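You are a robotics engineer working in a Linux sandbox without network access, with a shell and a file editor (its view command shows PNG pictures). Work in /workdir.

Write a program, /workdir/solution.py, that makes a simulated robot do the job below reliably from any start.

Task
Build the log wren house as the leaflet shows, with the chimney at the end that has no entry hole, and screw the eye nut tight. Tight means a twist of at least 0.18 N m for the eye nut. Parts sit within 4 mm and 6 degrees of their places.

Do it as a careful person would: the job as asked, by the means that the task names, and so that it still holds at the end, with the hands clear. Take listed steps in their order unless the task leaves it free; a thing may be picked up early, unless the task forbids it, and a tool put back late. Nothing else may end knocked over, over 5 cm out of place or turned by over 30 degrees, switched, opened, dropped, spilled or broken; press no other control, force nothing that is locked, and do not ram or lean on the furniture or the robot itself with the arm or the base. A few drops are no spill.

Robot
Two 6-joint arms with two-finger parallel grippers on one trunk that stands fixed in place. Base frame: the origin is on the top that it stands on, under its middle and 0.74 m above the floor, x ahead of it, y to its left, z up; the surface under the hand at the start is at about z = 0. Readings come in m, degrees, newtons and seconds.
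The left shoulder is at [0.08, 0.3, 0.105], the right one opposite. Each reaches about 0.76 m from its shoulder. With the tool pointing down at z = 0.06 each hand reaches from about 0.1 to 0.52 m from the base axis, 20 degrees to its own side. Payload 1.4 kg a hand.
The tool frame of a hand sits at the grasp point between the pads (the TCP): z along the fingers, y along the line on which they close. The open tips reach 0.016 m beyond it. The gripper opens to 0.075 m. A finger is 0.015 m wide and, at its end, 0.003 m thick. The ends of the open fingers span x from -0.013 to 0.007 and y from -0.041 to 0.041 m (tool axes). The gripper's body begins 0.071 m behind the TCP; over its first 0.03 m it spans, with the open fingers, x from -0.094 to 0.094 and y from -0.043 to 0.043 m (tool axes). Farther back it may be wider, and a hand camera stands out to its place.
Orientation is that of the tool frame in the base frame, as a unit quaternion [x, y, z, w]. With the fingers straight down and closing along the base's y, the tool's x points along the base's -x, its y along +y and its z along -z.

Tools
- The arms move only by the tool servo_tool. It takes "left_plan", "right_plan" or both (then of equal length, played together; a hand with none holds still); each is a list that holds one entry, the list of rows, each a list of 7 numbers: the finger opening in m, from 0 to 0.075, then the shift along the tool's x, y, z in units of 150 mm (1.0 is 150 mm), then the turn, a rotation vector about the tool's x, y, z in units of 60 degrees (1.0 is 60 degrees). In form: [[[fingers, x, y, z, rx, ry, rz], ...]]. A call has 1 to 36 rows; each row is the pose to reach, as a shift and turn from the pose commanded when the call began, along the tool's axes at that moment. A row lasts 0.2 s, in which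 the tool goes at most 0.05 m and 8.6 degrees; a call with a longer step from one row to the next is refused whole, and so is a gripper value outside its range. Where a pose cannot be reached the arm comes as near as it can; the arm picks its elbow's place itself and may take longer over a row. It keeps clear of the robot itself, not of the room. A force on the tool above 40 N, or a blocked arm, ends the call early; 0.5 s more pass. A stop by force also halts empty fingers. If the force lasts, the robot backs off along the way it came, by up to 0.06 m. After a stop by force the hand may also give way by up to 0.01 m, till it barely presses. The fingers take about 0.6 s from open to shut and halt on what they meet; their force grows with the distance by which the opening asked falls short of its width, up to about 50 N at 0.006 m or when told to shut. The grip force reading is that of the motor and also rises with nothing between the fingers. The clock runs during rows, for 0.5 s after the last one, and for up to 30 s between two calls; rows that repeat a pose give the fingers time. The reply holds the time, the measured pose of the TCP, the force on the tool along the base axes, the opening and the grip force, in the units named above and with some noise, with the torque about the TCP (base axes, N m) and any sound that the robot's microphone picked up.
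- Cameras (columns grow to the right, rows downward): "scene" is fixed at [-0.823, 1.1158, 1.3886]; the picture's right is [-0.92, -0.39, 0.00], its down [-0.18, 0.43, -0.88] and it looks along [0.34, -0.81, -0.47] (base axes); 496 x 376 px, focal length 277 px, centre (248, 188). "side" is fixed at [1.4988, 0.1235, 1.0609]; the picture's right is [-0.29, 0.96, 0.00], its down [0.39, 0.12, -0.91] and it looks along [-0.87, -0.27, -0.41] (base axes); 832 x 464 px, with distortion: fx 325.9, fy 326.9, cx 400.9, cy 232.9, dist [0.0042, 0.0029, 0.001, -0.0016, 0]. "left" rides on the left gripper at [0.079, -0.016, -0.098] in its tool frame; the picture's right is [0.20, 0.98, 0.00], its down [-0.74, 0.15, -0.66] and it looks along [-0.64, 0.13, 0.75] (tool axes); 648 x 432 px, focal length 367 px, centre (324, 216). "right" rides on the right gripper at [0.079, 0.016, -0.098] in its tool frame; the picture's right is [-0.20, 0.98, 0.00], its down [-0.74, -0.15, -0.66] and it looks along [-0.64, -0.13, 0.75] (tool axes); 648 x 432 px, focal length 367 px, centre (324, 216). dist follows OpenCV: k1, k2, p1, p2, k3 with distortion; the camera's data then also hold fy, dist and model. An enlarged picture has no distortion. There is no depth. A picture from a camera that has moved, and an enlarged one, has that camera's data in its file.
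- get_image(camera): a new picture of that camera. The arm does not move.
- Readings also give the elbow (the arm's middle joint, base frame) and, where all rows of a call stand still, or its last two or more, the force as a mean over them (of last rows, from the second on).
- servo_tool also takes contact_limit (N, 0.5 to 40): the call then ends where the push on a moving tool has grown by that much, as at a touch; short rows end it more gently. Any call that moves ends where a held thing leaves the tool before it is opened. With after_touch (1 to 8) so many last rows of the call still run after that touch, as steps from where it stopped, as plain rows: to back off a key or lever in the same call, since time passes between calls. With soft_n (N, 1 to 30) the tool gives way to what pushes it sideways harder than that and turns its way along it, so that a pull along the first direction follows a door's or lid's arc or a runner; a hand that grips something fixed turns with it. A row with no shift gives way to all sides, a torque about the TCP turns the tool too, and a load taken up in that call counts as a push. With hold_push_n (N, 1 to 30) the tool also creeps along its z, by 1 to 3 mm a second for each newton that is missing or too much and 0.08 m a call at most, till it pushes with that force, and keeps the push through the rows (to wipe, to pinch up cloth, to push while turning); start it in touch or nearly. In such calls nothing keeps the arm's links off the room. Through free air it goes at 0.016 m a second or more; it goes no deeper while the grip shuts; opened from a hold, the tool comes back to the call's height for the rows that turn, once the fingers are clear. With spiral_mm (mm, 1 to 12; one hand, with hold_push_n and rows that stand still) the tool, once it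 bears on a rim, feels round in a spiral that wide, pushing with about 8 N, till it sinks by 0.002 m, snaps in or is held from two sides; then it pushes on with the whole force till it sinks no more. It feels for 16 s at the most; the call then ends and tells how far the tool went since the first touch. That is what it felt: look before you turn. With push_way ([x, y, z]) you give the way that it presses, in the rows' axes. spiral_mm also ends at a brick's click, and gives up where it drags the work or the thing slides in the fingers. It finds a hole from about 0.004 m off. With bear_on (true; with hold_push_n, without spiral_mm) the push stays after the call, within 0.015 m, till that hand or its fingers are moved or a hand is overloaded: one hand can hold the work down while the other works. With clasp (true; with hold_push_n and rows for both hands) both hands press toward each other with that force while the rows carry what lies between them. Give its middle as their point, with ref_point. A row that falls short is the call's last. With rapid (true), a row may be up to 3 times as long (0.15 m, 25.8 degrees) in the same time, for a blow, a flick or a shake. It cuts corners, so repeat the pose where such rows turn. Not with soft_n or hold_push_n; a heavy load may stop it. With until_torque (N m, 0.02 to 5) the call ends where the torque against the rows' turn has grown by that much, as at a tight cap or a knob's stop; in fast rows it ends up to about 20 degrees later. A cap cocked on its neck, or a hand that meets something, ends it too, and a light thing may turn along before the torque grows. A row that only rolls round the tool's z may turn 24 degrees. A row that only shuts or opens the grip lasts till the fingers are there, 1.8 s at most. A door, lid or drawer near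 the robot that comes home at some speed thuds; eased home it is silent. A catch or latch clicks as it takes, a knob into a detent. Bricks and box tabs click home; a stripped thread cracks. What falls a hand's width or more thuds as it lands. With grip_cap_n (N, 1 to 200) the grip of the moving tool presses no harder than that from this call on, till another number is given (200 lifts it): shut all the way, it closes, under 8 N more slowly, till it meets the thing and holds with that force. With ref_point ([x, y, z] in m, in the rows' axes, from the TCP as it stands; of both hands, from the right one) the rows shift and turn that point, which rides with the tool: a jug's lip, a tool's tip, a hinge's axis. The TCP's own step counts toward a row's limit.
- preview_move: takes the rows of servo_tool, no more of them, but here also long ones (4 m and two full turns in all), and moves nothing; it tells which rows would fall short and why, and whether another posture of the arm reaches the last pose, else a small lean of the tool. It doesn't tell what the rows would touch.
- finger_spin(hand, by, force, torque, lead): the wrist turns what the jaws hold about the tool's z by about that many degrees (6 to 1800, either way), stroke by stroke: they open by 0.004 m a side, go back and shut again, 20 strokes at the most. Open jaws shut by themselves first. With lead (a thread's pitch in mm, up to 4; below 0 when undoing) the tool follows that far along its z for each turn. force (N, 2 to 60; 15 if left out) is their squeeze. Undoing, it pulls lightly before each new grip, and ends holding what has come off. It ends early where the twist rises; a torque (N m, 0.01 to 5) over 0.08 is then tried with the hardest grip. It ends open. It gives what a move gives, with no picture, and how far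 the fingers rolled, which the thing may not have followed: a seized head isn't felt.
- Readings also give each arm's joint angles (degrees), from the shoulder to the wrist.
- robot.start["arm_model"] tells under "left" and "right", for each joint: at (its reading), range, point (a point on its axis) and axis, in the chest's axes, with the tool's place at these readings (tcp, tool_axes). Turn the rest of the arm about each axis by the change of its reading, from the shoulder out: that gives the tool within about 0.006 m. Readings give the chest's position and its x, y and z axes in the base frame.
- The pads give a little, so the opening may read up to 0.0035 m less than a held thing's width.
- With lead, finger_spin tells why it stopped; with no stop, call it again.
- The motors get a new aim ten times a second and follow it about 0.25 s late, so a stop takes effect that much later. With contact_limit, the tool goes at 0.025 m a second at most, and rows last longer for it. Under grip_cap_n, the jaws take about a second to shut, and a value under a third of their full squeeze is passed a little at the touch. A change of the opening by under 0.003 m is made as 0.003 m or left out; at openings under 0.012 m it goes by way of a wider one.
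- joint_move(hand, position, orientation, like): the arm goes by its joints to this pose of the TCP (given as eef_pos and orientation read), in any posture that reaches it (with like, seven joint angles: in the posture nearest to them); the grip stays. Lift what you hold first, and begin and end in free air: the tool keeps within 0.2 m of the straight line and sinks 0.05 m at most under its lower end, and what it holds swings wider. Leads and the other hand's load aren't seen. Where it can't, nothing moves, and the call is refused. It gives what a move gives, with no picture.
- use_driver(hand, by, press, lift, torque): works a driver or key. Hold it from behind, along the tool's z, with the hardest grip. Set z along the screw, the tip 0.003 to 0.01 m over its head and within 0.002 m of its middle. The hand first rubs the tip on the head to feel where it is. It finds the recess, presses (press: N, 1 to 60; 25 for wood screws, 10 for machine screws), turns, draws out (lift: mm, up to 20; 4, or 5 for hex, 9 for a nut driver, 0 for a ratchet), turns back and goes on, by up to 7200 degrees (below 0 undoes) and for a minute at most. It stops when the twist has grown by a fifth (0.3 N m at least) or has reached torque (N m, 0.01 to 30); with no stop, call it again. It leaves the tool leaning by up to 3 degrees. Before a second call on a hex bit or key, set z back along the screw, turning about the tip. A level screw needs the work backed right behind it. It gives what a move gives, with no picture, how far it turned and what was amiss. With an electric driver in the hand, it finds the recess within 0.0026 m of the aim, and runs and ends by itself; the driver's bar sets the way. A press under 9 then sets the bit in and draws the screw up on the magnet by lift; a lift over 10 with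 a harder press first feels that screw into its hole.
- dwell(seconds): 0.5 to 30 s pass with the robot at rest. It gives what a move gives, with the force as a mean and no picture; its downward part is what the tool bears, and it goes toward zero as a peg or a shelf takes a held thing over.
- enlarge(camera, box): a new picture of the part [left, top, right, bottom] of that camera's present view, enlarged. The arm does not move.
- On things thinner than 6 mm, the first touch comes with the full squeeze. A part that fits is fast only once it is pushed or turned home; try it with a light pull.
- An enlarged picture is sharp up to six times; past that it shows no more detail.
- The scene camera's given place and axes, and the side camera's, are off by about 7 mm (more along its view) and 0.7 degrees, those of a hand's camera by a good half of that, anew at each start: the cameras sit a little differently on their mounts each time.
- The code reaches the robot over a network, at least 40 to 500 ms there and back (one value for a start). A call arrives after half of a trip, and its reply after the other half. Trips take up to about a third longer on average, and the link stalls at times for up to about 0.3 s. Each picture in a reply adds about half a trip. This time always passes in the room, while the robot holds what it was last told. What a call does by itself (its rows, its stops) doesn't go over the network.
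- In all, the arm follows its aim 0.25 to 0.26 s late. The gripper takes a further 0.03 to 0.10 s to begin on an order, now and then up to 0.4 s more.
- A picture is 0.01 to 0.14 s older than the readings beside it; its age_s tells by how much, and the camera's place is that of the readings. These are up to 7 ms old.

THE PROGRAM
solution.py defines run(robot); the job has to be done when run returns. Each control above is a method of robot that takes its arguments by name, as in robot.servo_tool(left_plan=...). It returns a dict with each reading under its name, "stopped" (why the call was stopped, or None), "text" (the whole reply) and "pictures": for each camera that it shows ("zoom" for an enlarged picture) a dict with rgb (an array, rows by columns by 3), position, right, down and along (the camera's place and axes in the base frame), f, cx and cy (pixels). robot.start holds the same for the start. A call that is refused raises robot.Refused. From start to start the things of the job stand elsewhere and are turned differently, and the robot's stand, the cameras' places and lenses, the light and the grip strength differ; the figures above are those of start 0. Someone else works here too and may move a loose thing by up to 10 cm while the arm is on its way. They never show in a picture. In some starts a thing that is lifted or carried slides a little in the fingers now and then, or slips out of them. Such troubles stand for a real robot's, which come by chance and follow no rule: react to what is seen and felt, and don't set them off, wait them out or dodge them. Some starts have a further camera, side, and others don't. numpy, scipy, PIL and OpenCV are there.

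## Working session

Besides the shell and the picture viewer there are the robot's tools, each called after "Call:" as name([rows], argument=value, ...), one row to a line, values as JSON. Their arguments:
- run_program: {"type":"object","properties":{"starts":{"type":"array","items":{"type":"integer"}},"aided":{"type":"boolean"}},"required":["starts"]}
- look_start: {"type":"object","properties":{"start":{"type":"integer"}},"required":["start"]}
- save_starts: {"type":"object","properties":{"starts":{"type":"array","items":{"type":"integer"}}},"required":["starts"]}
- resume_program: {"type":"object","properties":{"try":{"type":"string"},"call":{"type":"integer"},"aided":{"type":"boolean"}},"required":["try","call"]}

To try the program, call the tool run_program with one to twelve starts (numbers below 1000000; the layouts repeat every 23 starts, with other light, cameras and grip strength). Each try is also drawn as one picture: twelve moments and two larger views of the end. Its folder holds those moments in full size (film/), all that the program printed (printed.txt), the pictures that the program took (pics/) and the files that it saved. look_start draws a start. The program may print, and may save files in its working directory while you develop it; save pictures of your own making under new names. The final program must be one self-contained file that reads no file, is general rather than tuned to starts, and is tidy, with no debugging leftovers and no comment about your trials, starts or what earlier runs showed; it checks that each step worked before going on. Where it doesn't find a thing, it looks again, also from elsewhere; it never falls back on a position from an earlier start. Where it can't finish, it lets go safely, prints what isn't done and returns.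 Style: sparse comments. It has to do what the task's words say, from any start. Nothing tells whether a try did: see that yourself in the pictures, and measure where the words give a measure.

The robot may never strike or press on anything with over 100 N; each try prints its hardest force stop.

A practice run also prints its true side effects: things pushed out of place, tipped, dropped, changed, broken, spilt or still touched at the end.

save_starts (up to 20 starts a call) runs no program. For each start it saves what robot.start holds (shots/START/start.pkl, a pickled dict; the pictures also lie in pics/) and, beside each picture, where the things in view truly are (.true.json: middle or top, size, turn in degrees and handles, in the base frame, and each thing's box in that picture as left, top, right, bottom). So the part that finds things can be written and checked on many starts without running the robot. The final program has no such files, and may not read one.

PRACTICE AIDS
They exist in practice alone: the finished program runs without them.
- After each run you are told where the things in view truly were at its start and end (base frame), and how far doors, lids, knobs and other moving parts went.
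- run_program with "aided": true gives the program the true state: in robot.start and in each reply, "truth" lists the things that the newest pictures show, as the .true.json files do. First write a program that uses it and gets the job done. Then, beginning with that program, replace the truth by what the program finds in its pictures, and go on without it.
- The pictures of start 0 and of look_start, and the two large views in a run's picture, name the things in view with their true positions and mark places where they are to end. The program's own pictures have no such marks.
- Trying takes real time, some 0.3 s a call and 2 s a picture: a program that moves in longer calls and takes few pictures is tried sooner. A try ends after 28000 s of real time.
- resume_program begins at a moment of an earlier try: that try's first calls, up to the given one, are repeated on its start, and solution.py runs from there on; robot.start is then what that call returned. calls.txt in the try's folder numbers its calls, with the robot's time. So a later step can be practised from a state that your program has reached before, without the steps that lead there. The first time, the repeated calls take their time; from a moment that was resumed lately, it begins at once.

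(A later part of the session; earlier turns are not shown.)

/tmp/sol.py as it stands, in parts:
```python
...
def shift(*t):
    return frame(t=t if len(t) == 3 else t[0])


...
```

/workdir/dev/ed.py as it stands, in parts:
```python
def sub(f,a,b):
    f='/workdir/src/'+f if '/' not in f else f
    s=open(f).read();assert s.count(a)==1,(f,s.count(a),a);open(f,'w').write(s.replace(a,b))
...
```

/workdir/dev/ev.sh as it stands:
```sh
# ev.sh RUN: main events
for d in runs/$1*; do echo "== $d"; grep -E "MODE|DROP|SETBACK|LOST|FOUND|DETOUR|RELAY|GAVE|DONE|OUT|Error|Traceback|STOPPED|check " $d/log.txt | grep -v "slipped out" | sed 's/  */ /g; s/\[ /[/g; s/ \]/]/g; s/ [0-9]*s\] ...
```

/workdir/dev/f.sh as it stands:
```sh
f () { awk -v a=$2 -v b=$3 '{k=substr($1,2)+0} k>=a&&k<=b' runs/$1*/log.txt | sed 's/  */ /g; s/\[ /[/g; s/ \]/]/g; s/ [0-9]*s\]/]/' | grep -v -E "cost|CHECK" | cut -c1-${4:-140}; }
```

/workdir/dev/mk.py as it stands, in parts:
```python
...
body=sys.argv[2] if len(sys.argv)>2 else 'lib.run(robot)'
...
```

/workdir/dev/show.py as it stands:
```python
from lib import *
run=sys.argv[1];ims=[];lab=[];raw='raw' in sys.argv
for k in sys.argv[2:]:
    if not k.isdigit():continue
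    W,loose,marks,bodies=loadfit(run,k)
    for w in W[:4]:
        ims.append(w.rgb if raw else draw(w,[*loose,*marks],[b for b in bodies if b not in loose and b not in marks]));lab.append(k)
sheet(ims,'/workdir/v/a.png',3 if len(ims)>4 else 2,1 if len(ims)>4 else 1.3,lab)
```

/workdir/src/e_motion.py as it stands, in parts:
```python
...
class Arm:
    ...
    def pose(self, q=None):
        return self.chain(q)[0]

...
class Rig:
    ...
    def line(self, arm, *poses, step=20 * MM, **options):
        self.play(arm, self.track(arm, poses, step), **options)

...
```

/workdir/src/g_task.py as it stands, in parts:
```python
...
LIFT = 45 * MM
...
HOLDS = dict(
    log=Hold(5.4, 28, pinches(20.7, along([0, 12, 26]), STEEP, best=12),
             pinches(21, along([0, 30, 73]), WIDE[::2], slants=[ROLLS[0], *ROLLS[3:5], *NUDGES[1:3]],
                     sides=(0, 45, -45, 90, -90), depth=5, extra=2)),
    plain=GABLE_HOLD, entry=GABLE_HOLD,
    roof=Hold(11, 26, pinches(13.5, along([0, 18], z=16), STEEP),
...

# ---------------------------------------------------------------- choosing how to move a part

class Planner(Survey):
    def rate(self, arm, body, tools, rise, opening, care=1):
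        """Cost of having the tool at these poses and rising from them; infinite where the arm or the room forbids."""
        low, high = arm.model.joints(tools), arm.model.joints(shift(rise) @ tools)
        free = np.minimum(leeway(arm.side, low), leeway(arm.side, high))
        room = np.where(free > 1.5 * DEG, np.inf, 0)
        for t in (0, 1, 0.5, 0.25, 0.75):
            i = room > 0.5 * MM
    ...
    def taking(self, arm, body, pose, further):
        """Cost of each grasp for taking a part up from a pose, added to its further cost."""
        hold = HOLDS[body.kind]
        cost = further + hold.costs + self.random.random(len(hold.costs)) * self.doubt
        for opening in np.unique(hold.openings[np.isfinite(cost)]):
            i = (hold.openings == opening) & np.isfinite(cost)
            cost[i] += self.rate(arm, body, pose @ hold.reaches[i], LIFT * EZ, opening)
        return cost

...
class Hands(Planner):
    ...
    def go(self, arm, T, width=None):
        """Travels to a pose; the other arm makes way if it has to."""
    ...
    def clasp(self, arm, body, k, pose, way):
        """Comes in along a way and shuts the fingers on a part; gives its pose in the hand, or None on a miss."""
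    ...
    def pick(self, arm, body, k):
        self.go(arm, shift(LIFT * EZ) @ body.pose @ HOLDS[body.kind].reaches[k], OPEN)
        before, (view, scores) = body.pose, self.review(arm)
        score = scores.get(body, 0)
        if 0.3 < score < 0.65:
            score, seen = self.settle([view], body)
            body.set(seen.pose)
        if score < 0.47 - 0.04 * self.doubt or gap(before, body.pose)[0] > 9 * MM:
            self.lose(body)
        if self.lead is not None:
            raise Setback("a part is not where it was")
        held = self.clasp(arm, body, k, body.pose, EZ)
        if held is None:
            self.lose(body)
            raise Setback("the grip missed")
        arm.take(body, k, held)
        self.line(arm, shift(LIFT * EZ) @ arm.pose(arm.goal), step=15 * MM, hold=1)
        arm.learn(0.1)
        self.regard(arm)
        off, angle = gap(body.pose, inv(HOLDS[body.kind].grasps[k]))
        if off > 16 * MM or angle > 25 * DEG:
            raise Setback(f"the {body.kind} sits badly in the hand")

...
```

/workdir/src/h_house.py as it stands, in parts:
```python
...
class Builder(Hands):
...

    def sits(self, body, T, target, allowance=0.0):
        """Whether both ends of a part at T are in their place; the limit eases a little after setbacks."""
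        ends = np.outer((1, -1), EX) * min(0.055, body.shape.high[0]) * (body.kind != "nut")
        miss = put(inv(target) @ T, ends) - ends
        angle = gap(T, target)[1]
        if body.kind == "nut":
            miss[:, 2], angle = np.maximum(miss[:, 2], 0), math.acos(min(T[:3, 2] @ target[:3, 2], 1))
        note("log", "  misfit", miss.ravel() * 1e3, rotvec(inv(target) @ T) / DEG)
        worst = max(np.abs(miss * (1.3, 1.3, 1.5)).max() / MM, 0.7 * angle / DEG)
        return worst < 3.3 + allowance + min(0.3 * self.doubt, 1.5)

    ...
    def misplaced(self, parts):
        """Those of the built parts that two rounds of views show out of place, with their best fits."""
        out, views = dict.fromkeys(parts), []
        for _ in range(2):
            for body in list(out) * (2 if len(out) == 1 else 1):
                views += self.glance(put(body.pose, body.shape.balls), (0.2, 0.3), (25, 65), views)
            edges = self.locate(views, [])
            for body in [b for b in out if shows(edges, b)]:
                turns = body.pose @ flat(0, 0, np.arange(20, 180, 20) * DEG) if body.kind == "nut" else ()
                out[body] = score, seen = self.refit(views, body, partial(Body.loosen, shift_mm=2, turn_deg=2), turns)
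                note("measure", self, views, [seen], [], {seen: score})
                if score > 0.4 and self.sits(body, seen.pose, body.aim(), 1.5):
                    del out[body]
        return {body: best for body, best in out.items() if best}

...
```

View /workdir/v/a.png

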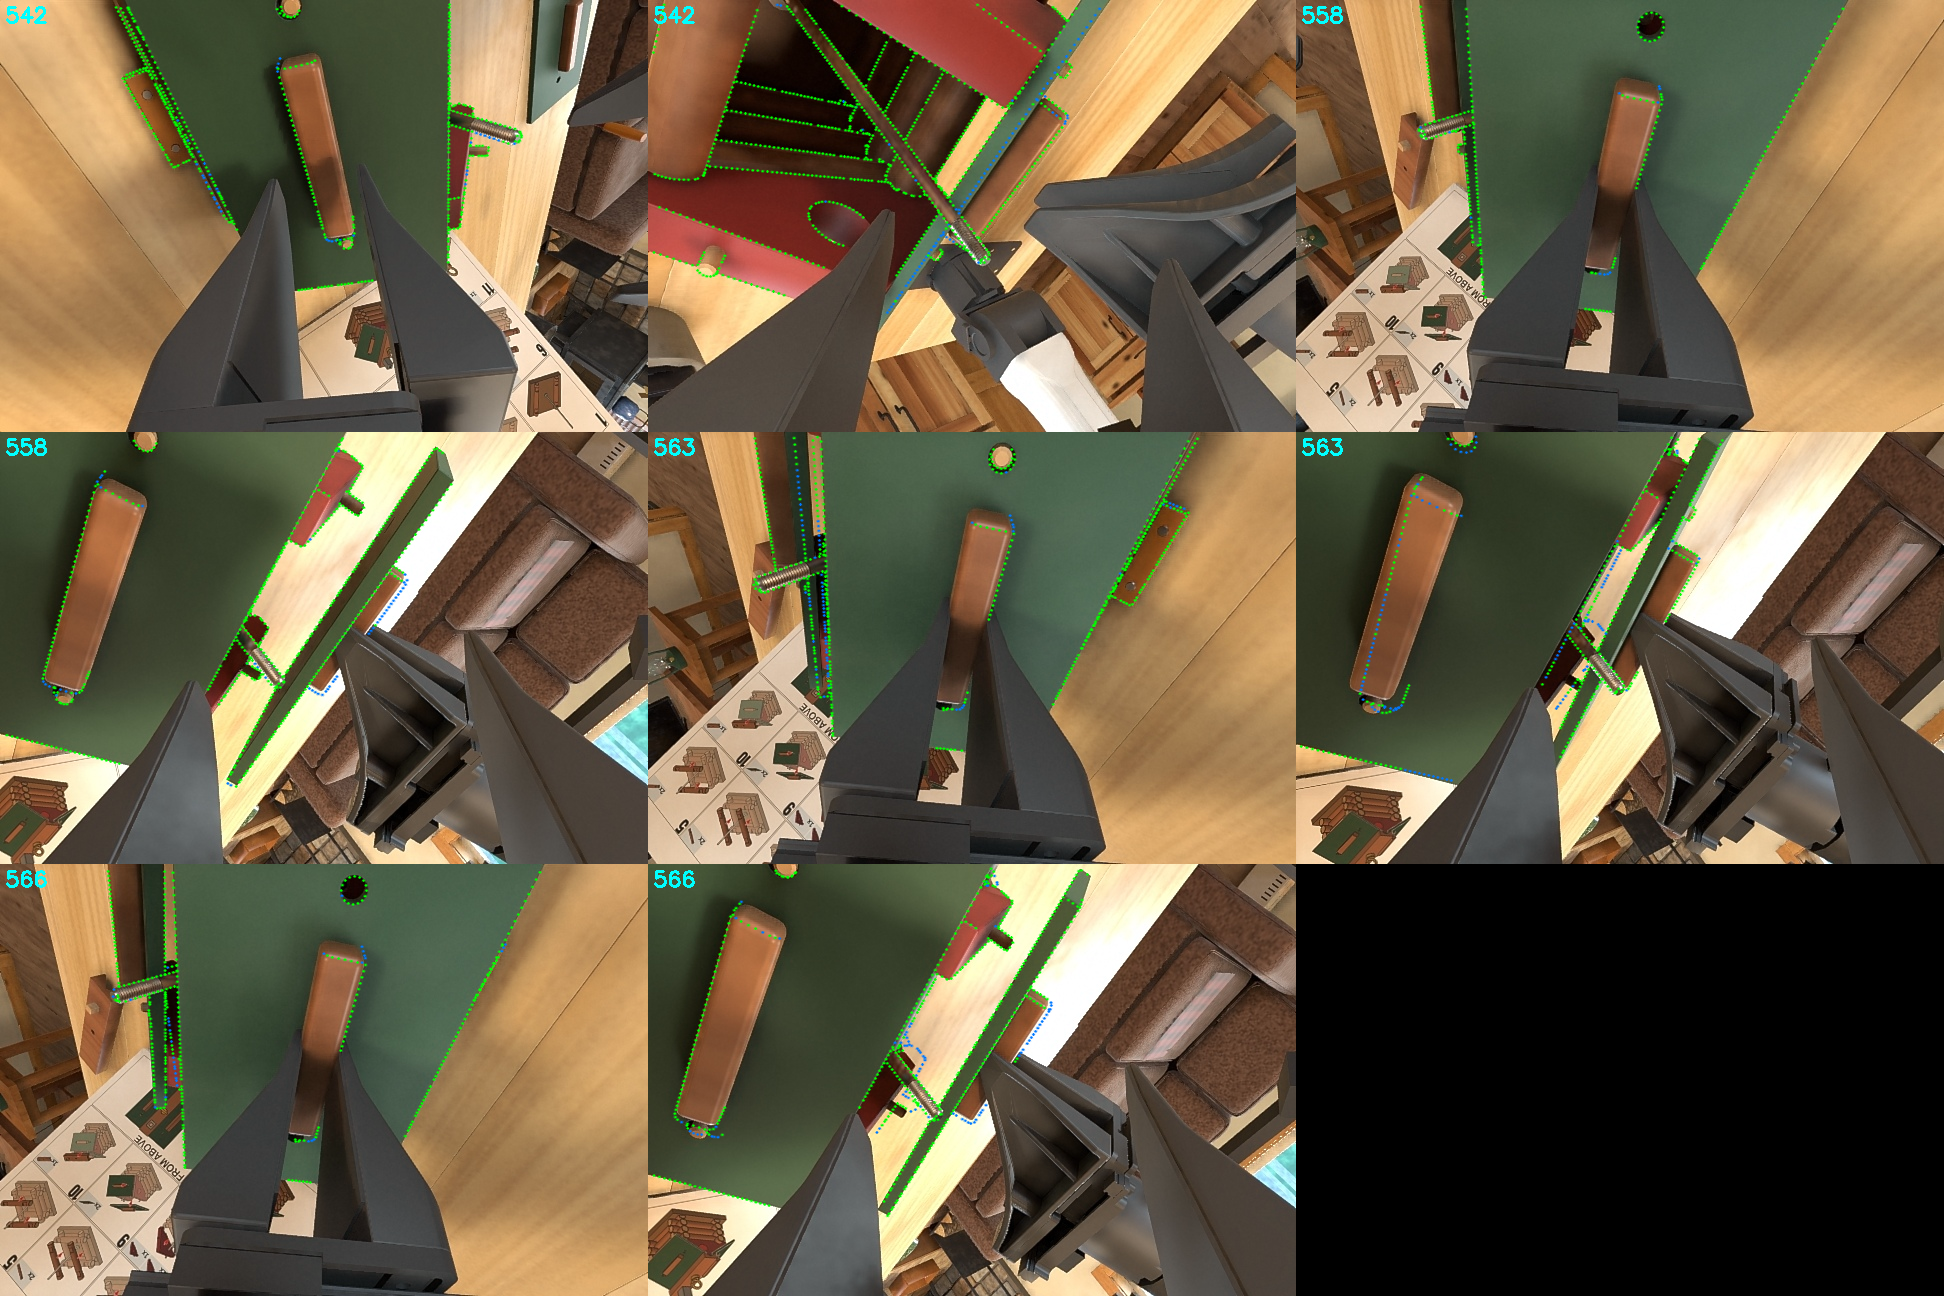

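```bash
cd /workdir; source dev/f.sh; f 046_start130 385 402 200 | grep -v "settle\|guess"; echo; f 046_start130 575 640 200 | grep -v "settle\|guess\|regard" | head -60; echo; f 046_start138 302 310 220| grep -v "settle\|guess"; echo;  f 046_start141 660 690 220| grep -v "settle\|guess"
```

```text
[385] fit roof 0.83 d=[-0.14 -0.36 -0.] [0. 0.01 -0.04] entry 0.84 d=[-0.35 0.12 0.] [-0.03 0.07 0.28] |
[385] seek log 0.79
[385] FOUND log False [536.71 351.55 10.44] [-0.11 0.11 90.16]
[385] PLAN 11 log [0.54 0.35 0.01] left [11. 0. 7.] lean 0.00 roll 0.00 [335.84 132.57 85.48] [-28.58 18.03 90.85 71.44 -0.28 -27.4]
[388] fit entry 0.87 d=[0.37 -0.27 -0.08] [0.46 -0.1 -0.01] log 0.79 d=[-0.07 0.04 0.08] [-0.04 -0.06 0.1] |
[392] grip log 19.90 [0.12 -0.58 0.61]
[394] regard 0.79 [-0.39 -0.56 0.04] [-0.07 0.06 -0.17]
[394] fit log 0.79 d=[0. 0. 0.] [0. 0. 0.] |
[396] TEXT left hand out of reach, approached as far as the arm can: row 15 (row 15: the arm would meet the other arm; short by 0.004 m and 1.0 degrees)
[396] SETBACK the arm fell short
[398] TEXT right hand out of reach, approached as far as the arm can: row 5 (row 5: the arm would meet the other arm; short by 0.007 m and 0.0 degrees)
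[400] regard 0.82 [0.27 0.07 0.35] [0.13 -0.28 0.12]
[400] fit log 0.82 d=[0. 0. 0.] [0. 0. 0.] |

[577] fit ridge 0.86 d=[-1.16 -2.01 0.26] [-0.6 0.16 0.25] | marks 0.22 [0.05 0.01 -0.04 -0.12 0.02 0.05] [-0.06 -0.07 -0.13 -0.12 -0.13 -0.01]
[577] PLACED ridge 0 0.86 [333.84 73.77 150.69]
[577] misfit [-1.03 -1.24 0.1 -1.02 -1.72 0.42] [-0.6 0.16 0.25]
[577] PLAN 17 chimney [0.17 0.11 0.] right [-0. -3.94 27.87] lean 42.00 roll 0.00 [391.89 74.37 169.62] [42.3 32.29 49.94 63.74 30.25 -39.99]
[581] fit chimney 0.76 d=[0.01 1.02 0.1] [0.02 0.03 2.03] |
[585] grip chimney 24.10 [0.3 0.52 0.65]
[587] fit chimney 0.77 d=[0. 0. 0.] [0. 0. 0.] |
[591] fit chimney 0.69 d=[-0.01 0.69 0.24] [2.54 -0.36 0.1] | marks 0.06 [0.24 0.1 0.08 0.1 0.03 0.04] [-0.11 -0.07 -0.13 -0.14 -0.14 0.03]
[591] fit chimney 0.69 d=[0. 0. 0.] [0. 0. 0.] |
[592] rehearse [-0.1 -0.94 11.93] [-0.35 0.42 -0.22] [-0.06 0.28 -0.14 0.33 -0.07 0.16] [0. 0.]
[593] rehearse [0.69 0.21 11.81] [-0.59 0.12 -0.08] [0.06 0.71 -0.94 0.74 -0.38 -0.07] [-0.06 -0.62]
[594] peck [1.01 1.65 9.63] [0.75 -0.81 0.1] [-0.01 -0.2 -1.12 0.25 0.07 -0.1]
[597] fit chimney 0.70 d=[-0.01 -0.03 0.05] [-0.06 -0.04 -0.05] | marks 0.07 [0.14 -0.01 0.02 0.06 0.11 0.08] [-0.13 -0.04 -0.07 -0.09 -0.13 0.02]
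[597] fit chimney 0.70 d=[0. 0. 0.] [0. 0. 0.] |
[598] rehearse [-0.5 -0.11 13.49] [-0.28 0.29 0.07] [-0.02 0.5 -0.9 0.85 0.03 -0.1] [-0.06 -0.62]
[599] peck [-0.36 1.42 10.68] [0.81 -0.59 0.21] [0.01 -0.13 -1.51 0.69 0.29 -0.08]
[602] fit chimney 0.72 d=[0.09 0.28 -0.18] [0.25 0.06 -0.02] | marks 0.06 [0.13 0.1 0.09 0.09 0.1 0.06] [-0.16 -0.06 -0.08 -0.07 -0.1 0.08]
[602] SETBACK a straight move is out of reach
[603] fit chimney 0.75 d=[0. 0. 0.] [0. 0. 0.] |
[606] fit nut 0.72 d=[0.07 -0.02 0.04] [-0.7 1.74 0.05] |
[607] fit chimney 0.72 d=[0. 0. 0.] [0. 0. 0.] |
[611] fit chimney 0.82 d=[1.02 3.97 0.08] [-0.21 0.03 0.8] nut 0.71 d=[-0.52 0.08 0.39] [-0.26 1.49 0.17] |
[611] PLAN 17 chimney [0.15 -0.06 0.] left [0. 3.94 27.87] lean 42.00 roll 0.00 [392.83 77.41 169.86] [-40.54 4.46 89.08 51.18 24.49 -34.02]
[616] fit chimney 0.79 d=[0.56 -2.13 0.] [0.16 0.02 -2.32] |
[620] grip chimney 24.10 [0.25 0.35 0.32]
[622] fit chimney 0.81 d=[0. 0. 0.] [0. 0. 0.] |
[629] fit chimney 0.71 d=[-0.03 0.37 0.14] [-0.85 -0.12 0.14] | marks 0.09 [-0.03 0.01 0.01 0. 0. 0.01] [0.01 -0.01 0.03 0.02 0.12 0.03]
[629] fit chimney 0.72 d=[0. 0. 0.] [0. 0. 0.] |
[630] rehearse [0.18 0.97 13.46] [0.46 -0.36 0.06] [-0.08 0.42 -0.6 0.81 0.03 -0.12] [0. 0.]
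[631] rehearse [0.54 1.31 13.18] [0.52 -0.28 -0.15] [-0.04 0.1 -0.17 0.62 -0.19 0.05] [0.12 0.65]
[632] rehearse [0. -0.51 12.56] [0.48 -0.38 -0.29] [0.03 0.31 -0.24 0.41 -0.22 0.3] [0.34 1.17]
[633] peck [0.32 -0.1 1.13] [0.46 -0.35 -0.39] [0.05 0.15 -0.17 0.41 -0.29 0.41]
[634] down [-1.21 0. 0.08]
[636] fit chimney 0.75 d=[0.12 -0.02 -0.04] [0.59 -0.09 0.36] | marks 0.11 [-0.02 0.01 -0.12 0.17 0.14 0.18] [-0.08 0.09 0.23 -0.23 0.55 0.]
[636] misfit [0.66 -0.3 0.45 0.66 -0.35 0.6] [0.47 0.35 0.11]
[640] fit chimney 0.73 d=[0.09 -0.82 0.93] [0.44 1.07 -0.28] | marks 0.03 [-0.05 -0.02 -0.04 -0.06 -0.04 -0.05] [0.07 0.03 0.02 -0.06 0.13 0.05]
[640] PLACED chimney 0 0.73 [393.89 76.31 170.31]
[640] misfit [0.47 -1.53 0.32 0.47 -1.43 0.72] [0.68 0.95 -0.26]
[640] DETOUR 18 nut [0.11 0.05 0.01] right [0. 10.05 4.73] lean 83.00 roll 0.00 [123.93 -118.38 12.5] [67.36 -18.86 142.07 47.77 19.85 -73.58]

[302] fit log 0.78 d=[0.34 -0.08 -0.19] [0.34 0.01 0.76] | marks 0.74 [-0.03 0.01 0.01 0.02 0.05 -0.01] [-0.05 -0.01 -0.02 -0.01 -0.08 -0.04]
[302] PLACED log 0 0.78 [334.79 -80.46 62.33]
[302] misfit [0.59 0.57 -0.19 0.6 -0.95 -0.18] [0.34 0.01 0.79]
[302] PLAN 8 log [0.04 -0.16 0.01] right [-11. 0. 7.] lean 0.00 roll 0.00 [279.33 -25.31 74.] [53.71 23.63 85.47 71.41 2.15 -36.44]
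[305] TEXT right hand out of reach, approached as far as the arm can: row 1 (row 1: the arm would meet the robot's body; short by 0.005 m and 2.0 degrees)
[306] fit log 0.85 d=[-0.32 -0.01 0.03] [0.02 -0.01 -0.03] |
[308] TEXT right hand out of reach, approached as far as the arm can: row 1 (row 1: the arm would meet the robot's body; short by 0.003 m and 0.0 degrees)
[308] SETBACK the arm fell short
[309] TEXT right hand out of reach, approached as far as the arm can: row 1 (row 1: the arm would meet the robot's body; short by 0.004 m and 0.0 degrees)
[310] TEXT right hand out of reach, approached as far as the arm can: row 1 (row 1: the arm would meet the robot's body; short by 0.004 m and 0.0 degrees)

[662] fit |
[662] fit cleats 0.00 d=[0. 0. 0.] [0. 0. 0.] | marks 0.39 [-0.36 0.04 -0.25 0.18 0.47 -0.42] [0. 0.07 0.03 -0.03 0.02 0.07]
[662] fit roof 0.90 d=[0. 0. -0.15] [0.03 0.02 0.] |
[662] misfit [0.89 -0.98 0.82 0.89 -1.97 1.12] [-0.39 0.15 0.52]
[662] fit chimney 0.81 d=[0.46 -0.06 -0.2] [0.02 -0. 0.07] |
[662] misfit [0.53 0.28 0.2 0.53 -0.01 0.64] [-0.06 1.03 0.69]
[662] fit cleats 0.00 d=[0. 0. 0.] [0. 0. 0.] | marks 0.40 [-0.34 0.02 -0.23 0.14 0.48 -0.51] [0. 0.07 0.03 -0.03 0.02 0.07]
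[662] PLAN 18 nut [0.18 -0.01 0.01] right [0. 10.3 5.27] lean 83.00 roll 0.00 [335.51 74.27 175.6] [36.94 3.49 125.76 -30.29 53.42 -9.25]
[665] fit nut 0.74 d=[1.59 0.02 0.19] [0.13 1.5 -0.44] |
[667] TEXT right hand out of reach, approached as far as the arm can: row 5 (row 5: the arm would meet the robot's body; short by 0.004 m and 0.0 degrees)
[668] TEXT right hand out of reach, approached as far as the arm can: row 1 (row 1: the arm would meet the robot's body; short by 0.003 m and 0.0 degrees)
[668] SETBACK the arm fell short
[669] PLAN 18 nut [0.18 -0.01 0.01] left [0. 10.3 5.27] lean 83.00 roll 0.00 [335.51 74.27 175.6] [-66.34 -18.16 141.63 -17.74 64.25 -15.12]
[674] fit nut 0.70 d=[-0.03 -0.23 -0.75] [-0.49 -1.17 0.4] |
[677] TEXT left hand out of reach, approached as far as the arm can: row 3 (row 3: the arm would meet the robot's body; short by 0.005 m and 0.0 degrees)
[677] SETBACK the arm fell short
[678] DETOUR 18 nut [0.18 -0.01 0.01] left [0. 10.46 4.37] lean 88.00 roll 0.00 [144.79 85.5 12.5] [-72.53 19.97 109.17 63.82 -0.4 7.35]
[682] fit nut 0.70 d=[0.11 -0.08 -0.19] [0.03 0.77 0.1] |
[686] grip nut 20.00 [-0.51 -0.26 1.44]
[688] regard 0.61 [0.71 -2.81 3.81] [-2.39 0.17 0.01]
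[688] fit nut 0.61 d=[0. 0. 0.] [0. 0. 0.] |
```

```bash
cd /workdir/dev; python - <<'E'
from ed import *
sub('g_task.py','''# ---------------------------------------------------------------- choosing how to move a part

class Planner(Survey):
''','''# ---------------------------------------------------------------- choosing how to move a part

def way_out(body, pose):
    """A roof board that may be on its pegs comes off along them; all else is lifted straight up."""
    return pose[:3, 2] if body.kind == "roof" and body.askew and pose[2, 2] > 0.7 else EZ


class Planner(Survey):
''')
sub('g_task.py','''pose @ hold.reaches[i], LIFT * EZ, opening)''','''pose @ hold.reaches[i], LIFT * way_out(body, pose), opening)''')
sub('g_task.py','''        self.go(arm, shift(LIFT * EZ) @ body.pose @ HOLDS[body.kind].reaches[k], OPEN)
''','''        way = way_out(body, body.pose)
        self.go(arm, shift(LIFT * way) @ body.pose @ HOLDS[body.kind].reaches[k], OPEN)
''')
sub('g_task.py','''self.clasp(arm, body, k, body.pose, EZ)''','''self.clasp(arm, body, k, body.pose, way)''')
sub('g_task.py','''        self.line(arm, shift(LIFT * EZ) @ arm.pose(arm.goal), step=15 * MM, hold=1)
''','''        self.line(arm, shift(LIFT * way) @ arm.pose(arm.goal), step=15 * MM, hold=1)
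''')
sub('h_house.py','''    def sits(self, body, T, target, allowance=0.0):''','''    def sits(self, body, T, target, allowance=0.0, play=0.0):''')
sub('h_house.py','''        worst = max(np.abs(miss * (1.3, 1.3, 1.5)).max() / MM, 0.7 * angle / DEG)
''','''        worst = max(((np.abs(miss) - (play, play, 0)) * (1.3, 1.3, 1.5)).max() / MM, 0.7 * angle / DEG)
''')
sub('h_house.py','''self.sits(body, seen.pose, body.aim(), 1.5):''','''self.sits(body, seen.pose, body.aim(), 1.5, play=3 * MM):''')
E
cd ..; ls runs/046_start132/ck5*.pkl; python dev/mk.py a47 "job=restore('046_start132',542);b=job.built.pop();b.askew=True;b.aim=None;job.work();job.finish()"
```

```text
runs/046_start132/ck515.pkl
runs/046_start132/ck52.pkl
runs/046_start132/ck542.pkl
```

Call:
resume_program(try="046_start132", call=542)

```text
start 132: the program ran to its end; ended at 1735 s after 404 calls; force stops 0; side effects: none; picture: runs/047_start132/film.png
truly, at the start (base frame, m): notched log middle [0.133, 0.18, 0.011], turned -93.0 degrees; notched log middle [0.221, 0.19, 0.011], turned -76.0 degrees; notched log middle [0.281, 0.173, 0.011], turned -87.0 degrees; notched log middle [0.329, 0.158, 0.011], turned -86.0 degrees; notched log middle [0.074, -0.123, 0.011], turned 39.0 degrees; notched log middle [0.386, 0.169, 0.011], turned -93.0 degrees; notched log middle [0.461, 0.17, 0.011], turned -73.0 degrees; notched log middle [0.209, -0.214, 0.011], turned -87.0 degrees; notched log middle [0.46, -0.192, 0.011], turned -85.0 degrees; notched log middle [0.284, -0.215, 0.011], turned -92.0 degrees; notched log middle [0.336, -0.223, 0.011], turned -85.0 degrees; notched log middle [0.398, -0.241, 0.011], turned -81.0 degrees; entry gable middle [0.568, 0.26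, 0.035], turned 65.0 degrees; plain gable middle [0.471, -0.005, 0.035], turned -91.0 degrees; roof board middle [0.381, 0.335, 0.011], turned -82.0 degrees; roof board middle [0.261, -0.374, 0.011], turned -89.0 degrees
truly, at the end (base frame, m): notched log middle [0.283, -0.08, 0.084], turned 180.0 degrees; notched log middle [0.286, 0.03, 0.039], turned -2.0 degrees; notched log middle [0.229, -0.024, 0.05], turned -92.0 degrees; notched log middle [0.285, 0.029, 0.062], turned -1.0 degrees; notched log middle [0.229, -0.024, 0.027], turned 88.0 degrees; notched log middle [0.229, -0.025, 0.073], turned -91.0 degrees; notched log middle [0.338, -0.026, 0.073], turned -91.0 degrees; notched log middle [0.285, 0.03, 0.084], turned 0.0 degrees; notched log middle [0.282, -0.081, 0.062], turned 179.0 degrees; notched log middle [0.34, -0.027, 0.027], turned -92.0 degrees; notched log middle [0.283, -0.081, 0.039], turned 178.0 degrees; notched log middle [0.339, -0.027, 0.05], turned 88.0 degrees; entry gable middle [0.229, -0.024, 0.119], turned -90.0 degrees; plain gable middle [0.339, -0.025, 0.119], turned -90.0 degrees; roof board middle [0.285, 0.031, 0.128], turned -90.0 degrees; roof board middle [0.285, -0.08, 0.127], turned -90.0 degrees
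```

```bash
cd /workdir; bash dev/ev.sh 047 130; source dev/f.sh; f 047_start132 542 610 170 | grep -v "settle\|guess\|regard" | head -70; tail -5 runs/047_start132/log.txt
```

```text
== runs/047_start132
[600] DETOUR 16 ridge [0.56 -0.36 -0.] right [0.72 -0. 19.03] lean 14.00 roll 0.00 [270.24 -294.14 0.] [0.88 -15.56 141.01 40.59 -
[656] SETBACK the ridge does not sit
[709] DETOUR 18 nut [0.13 0.02 0.01] left [0. 9.69 1.85] lean 111.00 roll -16.77 [285.07 270.68 12.5] [-10.51 -2.61 130.39 46.19 -
[542] PLAN 14 roof [0.28 -0.07 0.12] right [-1. 0. 23.] lean 0.00 roll 0.00 [283.16 -71.41 120.] [25.14 -3.2 111.53 50.98 30.85 33.25]
[546] fit roof 0.78 d=[0.02 -1.86 0.02] [0.13 -0.06 -0.73] roof 0.84 d=[0.09 -0.14 0.05] [-0.16 0.06 0.24] |
[550] grip roof 13.20 [0.04 0.64 0.69]
[552] fit roof 0.70 d=[0. 0. 0.] [0. 0. 0.] |
[556] fit roof 0.68 d=[0.23 0.02 0.21] [-0.44 -0.05 0.] | marks 0.35 [-0.08 -0.06 -0.02 0.03 0.04 0.01] [0.07 0.02 -0.01 -0.02 -0.03 -0.07]
[556] fit roof 0.68 d=[0. 0. 0.] [0. 0. 0.] |
[557] rehearse [-0.97 0.58 13.64] [0.13 0.05 -0.13] [-0.18 0.14 -0.24 0.23 -0.09 -0.09] [0. 0.]
[558] rehearse [0.91 0.35 13.77] [0.28 0.08 -0.13] [-0.03 -0.12 -0.06 0.27 -0.27 0.06] [-0.64 0.39]
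[559] rehearse [0.13 0.41 13.52] [0.25 0.12 -0.04] [-0.07 -0.08 -0.02 0.15 -0.26 -0.05] [-0.28 0.53]
[560] peck [-0.42 -0.08 2.49] [0.29 0.08 0.05] [-0.12 0.06 -0.43 0.52 -0.25 -0.23]
[561] down [0.23 -0.5 -0.93]
[563] fit roof 0.65 d=[-0.17 -0.37 -0.01] [0.29 0.03 0.16] | marks 0.39 [-0.25 -0.1 -0.22 0.25 0.01 0.04] [-0.06 0.11 -0.22 0.09 0.12 -0.02]
[563] fit roof 0.66 d=[0. 0. 0.] [0. 0. 0.] |
[563] misfit [-0.97 0.07 0.88 -0.97 -0.15 0.67] [0.39 -0.11 0.11]
[563] shear [-0.33 -3.41 -0.]
[566] fit roof 0.58 d=[-0.08 0.11 0.05] [-0.41 -0.02 0.09] | marks 0.41 [0.04 0.09 0.11 -0.12 0.13 -0.03] [0.24 0.06 -0.06 -0.1 -0.23 -0.14]
[566] fit roof 0.59 d=[0. 0. 0.] [0. 0. 0.] |
[566] shear [0.23 -2.54 0.]
[569] fit roof 0.59 d=[-0.06 -0.01 0.03] [-0.01 -0.05 -0.02] | marks 0.37 [0.03 -0.01 -0.01 0.12 0.31 -0.08] [0.22 0.06 -0.04 -0.11 -0.24 -0.07]
[569] fit roof 0.62 d=[0. 0. 0.] [0. 0. 0.] |
[569] shear [0.14 0.31 -0.]
[573] fit roof 0.69 d=[0.58 1.04 1.68] [0.8 0.18 -0.17] | marks 0.39 [0.09 0.02 0.03 0.1 0.02 -0.] [-0.08 0.06 -0.02 -0.09 0. 0.02]
[573] PLACED roof 0 0.69 [283.42 -73.58 120.24]
[573] misfit [0.07 0.96 1.05 0.07 0.86 1.1] [0.8 0.03 0.05]
[573] PLAN 15 roof [0.38 0.34 -0.] left [-1. 0. 23.] lean 0.00 roll 0.00 [283.69 24.71 119.95] [-31.11 4.2 104.75 50.93 -30.62 -39.17]
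[576] fit roof 0.86 d=[-0.19 -0.44 0.02] [0. -0.14 0.4] |
[580] grip roof 12.90 [-0.31 0.27 -0.46]
[582] fit roof 0.73 d=[0. 0. 0.] [0. 0. 0.] |
[589] fit roof 0.75 d=[-0.15 0.07 0.07] [0.34 -0.21 -0.08] | marks 0.27 [0.08 -0.07 -0.09 -0.03 -0.15 -0.09] [0.05 -0.02 0.02 0.01 -0.03 -0.04]
[590] rehearse [0.39 -2.76 12.46] [-0.15 -0.2 0.02] [0.25 0.02 0.37 0.04 -0.08 0.4] [0. 0.]
[591] rehearse [0. 0.9 12.79] [-0.14 -0.18 -0.03] [0.06 0.12 -0.03 0.2 -0.02 0.22] [0.26 -1.84]
[592] rehearse [-0.59 0.83 13.77] [-0.21 -0.09 -0.14] [0.11 0.15 -0.33 0.46 0.08 0.37] [0.26 -1.48]
[593] peck [-0.45 -0.26 1.49] [-0.26 -0.1 -0.13] [0.17 0.14 -0.19 0.41 0.09 0.45]
[594] down [0.2 2.04 -1.64]
[596] fit roof 0.76 d=[0.03 0.11 -0.07] [-0.58 -0.06 -0.1] | marks 0.26 [0.43 -0.04 -0.14 0.24 -0.22 0.08] [0.13 0.34 -0.2 0.05 -0.02 0.23]
[596] misfit [-0.99 -1.2 0.99 -0.99 -0.97 0.22] [-0.39 -0.4 -0.12]
[596] shear [1.35 0.46 0.]
[600] fit roof 0.77 d=[0.03 1.36 -0.75] [-0.42 -0.19 0.09] | marks 0.27 [-0.05 -0.02 0.02 0.12 -0.03 -0.04] [0.07 0.06 0.02 0.09 0.12 0.16]
[600] PLACED roof 0 0.77 [283.23 21.01 119.95]
[600] misfit [-1.15 -1.15 0.95 -1.15 -0.91 0.3] [-0.42 -0.34 -0.13]
[600] DETOUR 16 ridge [0.56 -0.36 -0.] right [0.72 -0. 19.03] lean 14.00 roll 0.00 [270.24 -294.14 0.] [0.88 -15.56 141.01 40.59 -10.48 46.08]
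[603] fit ridge 0.85 d=[-2.04 -1.14 0.01] [0.02 -0.16 -0.41] |
[607] grip ridge 41.40 [-0.68 -0.27 -0.42]
[609] fit ridge 0.79 d=[0. 0. 0.] [0. 0. 0.] |
[938 1714s]    settle chimney [0.79]
[938 1714s]  fit chimney 0.79 d=[-1.44  0.39 -0.63] [ 0.56  3.24 -0.36] |
[938 1714s]   misfit [0.58 1.05 0.19 0.59 1.6  0.67] [ 0.19  1.13 -1.29]
[938 1714s]  fit cleats 0.72 d=[ 0. -0.  0.] [ 0. -0.  0.] | marks 0.60 [ 0.13  0.23 -0.51  0.42 -0.13 -0.54] [0. 0. 0. 0. 0. 0.]
[938 1714s] CHECKPOINT cpu 110.77
```

```bash
cd /workdir; source dev/f.sh; f 047_start132 625 710 170 | grep -v "settle\|guess\|regard" | head -70; python dev/show.py 047_start132 646 650 653 656 2>&1 | tail -1
```

```text
[625] grip ridge 41.40 [0.05 0.22 0.06]
[627] fit ridge 0.73 d=[0. 0. 0.] [0. 0. 0.] |
[637] fit ridge 0.80 d=[-0.27 -0.02 -0.32] [-0.56 0.56 0.11] | marks 0.17 [0.14 0.02 0.02 0.04 0.01 -0.02] [0.16 0.04 -0.05 -0.13 0.06 -0.04]
[638] rehearse [-0.41 -0.47 23.62] [-0.29 0.46 -0.02] [-0.13 0.27 -0.4 0.54 0.33 -0.07] [0. 0.]
[639] peck [-0.28 -0.24 11.43] [-0.31 0.48 -0.12] [-0.13 0.39 -0.49 0.57 0.33 0.03]
[640] down [2.26 -1.69 0.77]
[642] fit ridge 0.82 d=[-0.59 -0.45 1.39] [-0.22 1.39 0.07] | marks 0.16 [0.5 0.1 0.01 0.11 -0.29 -0.24] [0.23 0.12 -0.18 -0.1 -0.13 -0.31]
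[642] misfit [0.36 -0.96 2.09 0.36 -2.15 2.34] [-0.72 0.13 0.62]
[646] fit ridge 0.84 d=[0.83 -1.67 0.28] [-5.22 -0.04 -0.02] | marks 0.17 [0.2 -0.01 -0. 0.02 0.08 -0.04] [0.13 0.03 -0.05 -0.15 0.04 -0.]
[646] PLACED ridge 0 0.84 [285.64 -26.58 150.63]
[646] misfit [1.01 -2.07 0.33 1.01 -1.45 0.24] [-5.22 -0.03 -0.33]
[650] fit ridge 0.83 d=[1.05 -2.11 0.31] [-5.33 -0.03 -0.26] | marks 0.19 [0.17 0. 0.01 0.05 0.06 -0.08] [0.06 -0.02 -0.05 -0.05 0.08 0.05]
[650] PLACED ridge 0 0.83 [285.68 -26.92 150.65]
[650] misfit [0.88 -2.32 0.35 0.89 -1.71 0.27] [-5.33 -0.03 -0.32]
[654] fit ridge 0.81 d=[1.03 -1.44 0.23] [-5.15 0.1 -0.37] | marks 0.26 [0.14 -0.04 -0.04 -0.01 0.07 0.01] [0.09 0.02 -0.04 -0.11 0.07 -0.01]
[654] PLACED ridge 0 0.81 [285.82 -26.34 150.57]
[654] misfit [1. -1.97 0.14 1. -1.22 0.31] [-5.15 0.1 -0.39]
[656] SETBACK the ridge does not sit
[656] misfit [1. -1.97 0.14 1. -1.22 0.31] [-5.15 0.1 -0.39]
[656] PLAN 16 ridge [0.29 -0.03 0.15] left [-3.94 0. 17.87] lean 42.00 roll 0.00 [284.81 -24.76 150.35] [-65.67 12.54 83.92 63.42 36.78 -62.5]
[662] fit ridge 0.84 d=[-2.12 -0.69 1.15] [0.22 0.41 0.39] |
[666] grip ridge 41.40 [-0.81 -0.4 -0.13]
[668] fit ridge 0.83 d=[0. 0. 0.] [0. 0. 0.] |
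[675] fit ridge 0.88 d=[0.02 0.15 -0.09] [0.1 0.05 0.08] | marks 0.27 [0.1 -0.1 -0.08 -0.03 -0.01 -0.02] [-0.04 -0. -0.02 0. 0.1 0.02]
[676] rehearse [0.59 0.74 22.7] [0.17 0.1 0.13] [0.13 0.07 0.16 -0.03 -0.02 -0.01] [0. 0.]
[677] peck [-0.19 0.17 11.97] [0.26 0.12 0.04] [-0.02 0.26 -0.39 0.45 0.01 -0.06]
[678] down [1.91 -1.53 0.54]
[680] fit ridge 0.83 d=[-0.28 -0.19 0.2] [-0.25 0.64 -0.01] | marks 0.27 [-0.01 -0.21 -0.09 -0.01 -0.14 -0.27] [-0.05 -0.03 0.02 -0.06 0.12 -0.04]
[680] misfit [0.17 -1.23 1.57 0.18 -2.63 1.02] [-1.63 -0.3 0.72]
[684] fit ridge 0.84 d=[0.32 -1.97 0.89] [-3.51 0.08 0.32] | marks 0.30 [0.05 -0.01 -0.04 -0.08 0.05 -0.05] [-0.02 -0.02 -0.04 -0.01 0.05 0.01]
[684] PLACED ridge 0 0.84 [285.26 -27.29 151.22]
[684] misfit [0.37 -2.34 0.79 0.37 -2.55 0.97] [-3.51 0.09 0.11]
[684] PLAN 17 chimney [0.07 0.11 0.] left [-3.2 0. 28.31] lean 35.00 roll 0.00 [343.26 -25.29 170.19] [-40.91 17.34 71.3 63.02 -28.9 38.3]
[688] fit chimney 0.78 d=[0.26 -0.85 0.2] [-0.11 0.03 -3.61] nut 0.71 d=[0.88 0.12 0.65] [0.61 -1.11 0.19] |
[692] grip chimney 24.10 [0.27 0.51 -0.52]
[694] fit chimney 0.78 d=[0. 0. 0.] [0. 0. 0.] |
[698] fit chimney 0.69 d=[-0.75 0.01 0.2] [0.19 0.04 1.07] | marks 0.07 [0.01 -0.07 -0.08 -0.09 -0.04 -0.05] [-0.06 -0.01 -0.05 -0. 0.08 0.03]
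[698] fit chimney 0.70 d=[0. 0. 0.] [0. 0. 0.] |
[699] rehearse [-0.08 -2.61 13.14] [-0.38 0.08 -0.09] [-0.15 -0.18 0.38 0.06 -0.15 -0.14] [0. 0.]
[700] rehearse [-0.77 -1.08 13.15] [-0.48 0.21 -0.05] [-0.11 -0.16 0.31 0.28 -0.13 -0.11] [-0.05 -1.74]
[701] rehearse [0.01 0.46 12.22] [-0.54 0.29 -0.07] [-0.06 0.22 -0.03 0.39 -0.15 -0.02] [-0.36 -2.17]
[702] peck [-0.82 0.44 1.66] [-0.66 0.34 0.04] [0.04 0.29 -0.48 0.9 -0.18 -0.04]
[703] down [0.75 0. 0.55]
[705] fit chimney 0.70 d=[-0.79 -0.11 0.21] [-0.03 -0.05 0.01] | marks 0.06 [0.07 -0.06 -0.1 -0.29 -0.06 0.01] [-0.04 0.05 -0.13 -0.15 0.04 -0.03]
[705] fit chimney 0.71 d=[0. 0. 0.] [0. 0. 0.] |
[705] misfit [-0.84 0.4 1.16 -0.84 0.16 0.89] [-0.02 -0.64 0.57]
[709] fit chimney 0.65 d=[-0.53 -0.18 0.78] [-0.25 -0.83 0.3] | marks 0.07 [0.05 -0.07 -0.08 -0.1 -0.03 0.] [-0.1 -0.02 -0.07 -0.04 0.1 0.]
[709] PLACED chimney 0 0.65 [344.45 -25.46 171.12]
[709] misfit [-0.13 0.06 0.83 -0.13 -0.05 0.6] [-0.41 -0.55 0.26]
[709] DETOUR 18 nut [0.13 0.02 0.01] left [0. 9.69 1.85] lean 111.00 roll -16.77 [285.07 270.68 12.5] [-10.51 -2.61 130.39 46.19 -5.53 34.63]
FileNotFoundError: [Errno 2] No such file or directory: '/workdir/runs/047_start132/fit653.pkl'
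```

```bash
cd /workdir; for d in runs/046* runs/047*; do echo "== $d"; grep "PLACED ridge" -A1 $d/log.txt | grep misfit | tail -1 | sed 's/  */ /g'; awk '/NUT dwell/{buf=""} {buf=buf"\n"$0} END{print buf}' $d/log.txt | grep -A1 -E "fit (ridge|roof|chimney) " | grep -v "^--" | sed 's/  */ /g; s/\[ /[/g; s/ \]/]/g' | cut -d']' -f2- | paste - - | grep misfit | sed 's/d=.*misfit//' | cut -c1-150; done
```

```text
== runs/046_start125
[630 1258s] misfit [-0.18 0.12 0.14 -0.18 0.6 0.64] [-0.55 0.26 -0.25]
 fit roof 0.71  [-0.73 0.4 0.79 -0.72 1.29 1.75] [-0.45 0.5 -0.46]
 fit roof 0.89  [-0.28 -0.88 0.72 -0.28 -0.33 0.81] [-0.18 0.05 -0.29]
 fit ridge 0.75  [-0.47 1.17 -0.4 -0.47 1.04 0.14] [-0.09 0.28 0.07]
 fit chimney 0.84  [0.16 0.88 0.88 0.16 0.33 0.77] [-0.24 -0.27 1.3]
== runs/046_start128
[574 1123s] misfit [-0.49 -0.73 -0.59 -0.49 -0.81 -0.29] [-0.7 0.16 0.05]
 fit roof 0.82  [0.28 -1.39 1.02 0.29 -1.45 0.02] [0.08 -0.52 0.03]
 fit roof 0.74  [0.14 -0.91 0.46 0.14 -0.97 -0.28] [-0.14 -0.39 0.03]
 fit ridge 0.75  [-0.19 1.09 -1.21 -0.19 0.65 -0.69] [0.36 0.28 0.23]
 fit chimney 0.77  [-0.31 0.56 1.17 -0.31 0.47 1.26] [-0.69 0.21 0.2]
== runs/046_start130
[577 1144s] misfit [-1.03 -1.24 0.1 -1.02 -1.72 0.42] [-0.6 0.16 0.25]
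 fit roof 0.86  [-0.1 -1.2 -0.5 -0.07 1.05 0.21] [0.28 0.37 -1.17]
 fit roof 0.86  [0.66 1.08 1.33 0.69 2.87 3.07] [0.23 0.91 -0.93]
 fit ridge 0.82  [1.05 0.31 -0.31 1.08 2.67 0.03] [-0.38 0.18 -1.23]
 fit chimney 0.83  [0.36 -0.91 0.98 0.37 -0.55 0.69] [-0.07 -0.69 -0.84]
== runs/046_start131
[584 1225s] misfit [0.84 0.09 0.16 0.85 1.1 1.35] [ 0.05 0.62 -0.52]
 fit roof 0.84  [-0.21 -1.83 -0.84 -0.17 0.81 0.14] [0.66 0.5 -1.38]
 fit roof 0.80  [0.44 -3. 3.13 0.48 -1.18 0.57] [-0.02 -1.34 -0.95]
 fit ridge 0.76  [0.18 -0.03 -0.34 0.21 2.62 0.3] [0.32 0.33 -1.39]
 fit chimney 0.77  [-0.49 1.11 0.63 -0.49 0.88 0.48] [0.23 -0.36 0.54]
== runs/046_start132
[845 1562s] misfit [ 1.06 1.34 0.15 1.06 0.39 -0.03] [-0.92 -0.1 0.5 ]
 fit roof 0.85  [-0.88 -0.77 1.38 -0.87 -0.37 0.15] [-0.16 -0.64 -0.21]
 fit roof 0.83  [0.52 0.62 0.25 0.52 1.21 0.8] [0.17 0.28 -0.31]
 fit ridge 0.82  [1.16 1.31 -0.57 1.17 1.75 0.23] [0.06 0.41 -0.23]
 fit chimney 0.80  [-0.8 0.76 0.75 -0.79 0.14 0.99] [0.07 0.57 1.46]
== runs/046_start134
[528 937s] misfit [0.87 1.71 0. 0.87 1.17 0.27] [0.96 0.14 0.28]
 fit roof 0.84  [1.72 0.6 -0.06 1.74 0.64 1.86] [-0.35 1. -0.02]
 fit roof 0.84  [0.11 0.48 1.5 0.12 0.7 0.9] [0.17 -0.31 -0.11]
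 fit ridge 0.81  [0.78 0.98 -0.43 0.79 1.49 0.29] [0.36 0.37 -0.27]
 fit chimney 0.83  [-0.16 -0.5 0.77 -0.15 0.01 0.71] [-0.02 -0.14 -1.21]
== runs/046_start138
[669 1252s] misfit [0.68 1.52 0.05 0.68 0.85 0.47] [1.05 0.22 0.34]
 fit roof 0.81  [-1.69 -1.82 0.98 -1.68 -0.43 0.06] [-0.54 -0.48 -0.73]
 fit roof 0.84  [-0.13 0.05 -0.19 -0.13 1.01 0.46] [0.16 0.34 -0.51]
 fit ridge 0.82  [0.43 0.62 -0.28 0.43 1.36 -0.46] [0.35 -0.09 -0.39]
 fit chimney 0.81  [0.38 0.09 1.08 0.39 0.94 0.75] [-0.09 -0.78 -2.01]
== runs/046_start141
[609 1177s] misfit [-0.19 -0.09 -0.63 -0.18 -0.16 0.23] [0.2 0.45 0.04]
 fit roof 0.80  [0.31 -0.92 1.24 0.31 -1.27 1.] [-1.06 -0.13 0.19]
 fit roof 0.83  [0.56 0.66 0.27 0.56 0.6 -0.03] [-0.2 -0.16 0.03]
 fit ridge 0.79  [-0.2 -0.33 -0.36 -0.2 -0.46 -0.27] [0.1 0.05 0.07]
 fit chimney 0.77  [0.53 0.34 0.8 0.54 -0.41 0.73] [-0.17 -0.19 1.77]
== runs/047_start132
[684 1188s] misfit [ 0.37 -2.34 0.79 0.37 -2.55 0.97] [-3.51 0.09 0.11]
 fit roof 0.84  [-1.06 -0.04 0.45 -1.06 0.22 0.42] [0.71 -0.01 -0.14]
 fit roof 0.89  [-0.2 -1.4 1.7 -0.19 -1.22 0.96] [-0.14 -0.38 -0.09]
 fit ridge 0.82  [0.32 1.47 0.06 0.32 1.89 0.51] [-0.35 0.23 -0.21]
 fit chimney 0.79  [0.58 1.05 0.19 0.59 1.6 0.67] [0.19 1.13 -1.29]
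```

```bash
cd /workdir; ls runs/046_start130 | grep -v "pkl$"; ls runs/046_start130/film | head -30; cat runs/046_start130/printed.txt
```

```text
calls.txt
film
film.png
log.txt
pics
printed.txt
solution.py
00_0s.png
01_42s.png
02_124s.png
03_181s.png
04_269s.png
05_428s.png
06_592s.png
07_913s.png
08_1071s.png
09_1253s.png
10_1550s.png
11_1773s.png
The house is built and the eye nut is tight.
```

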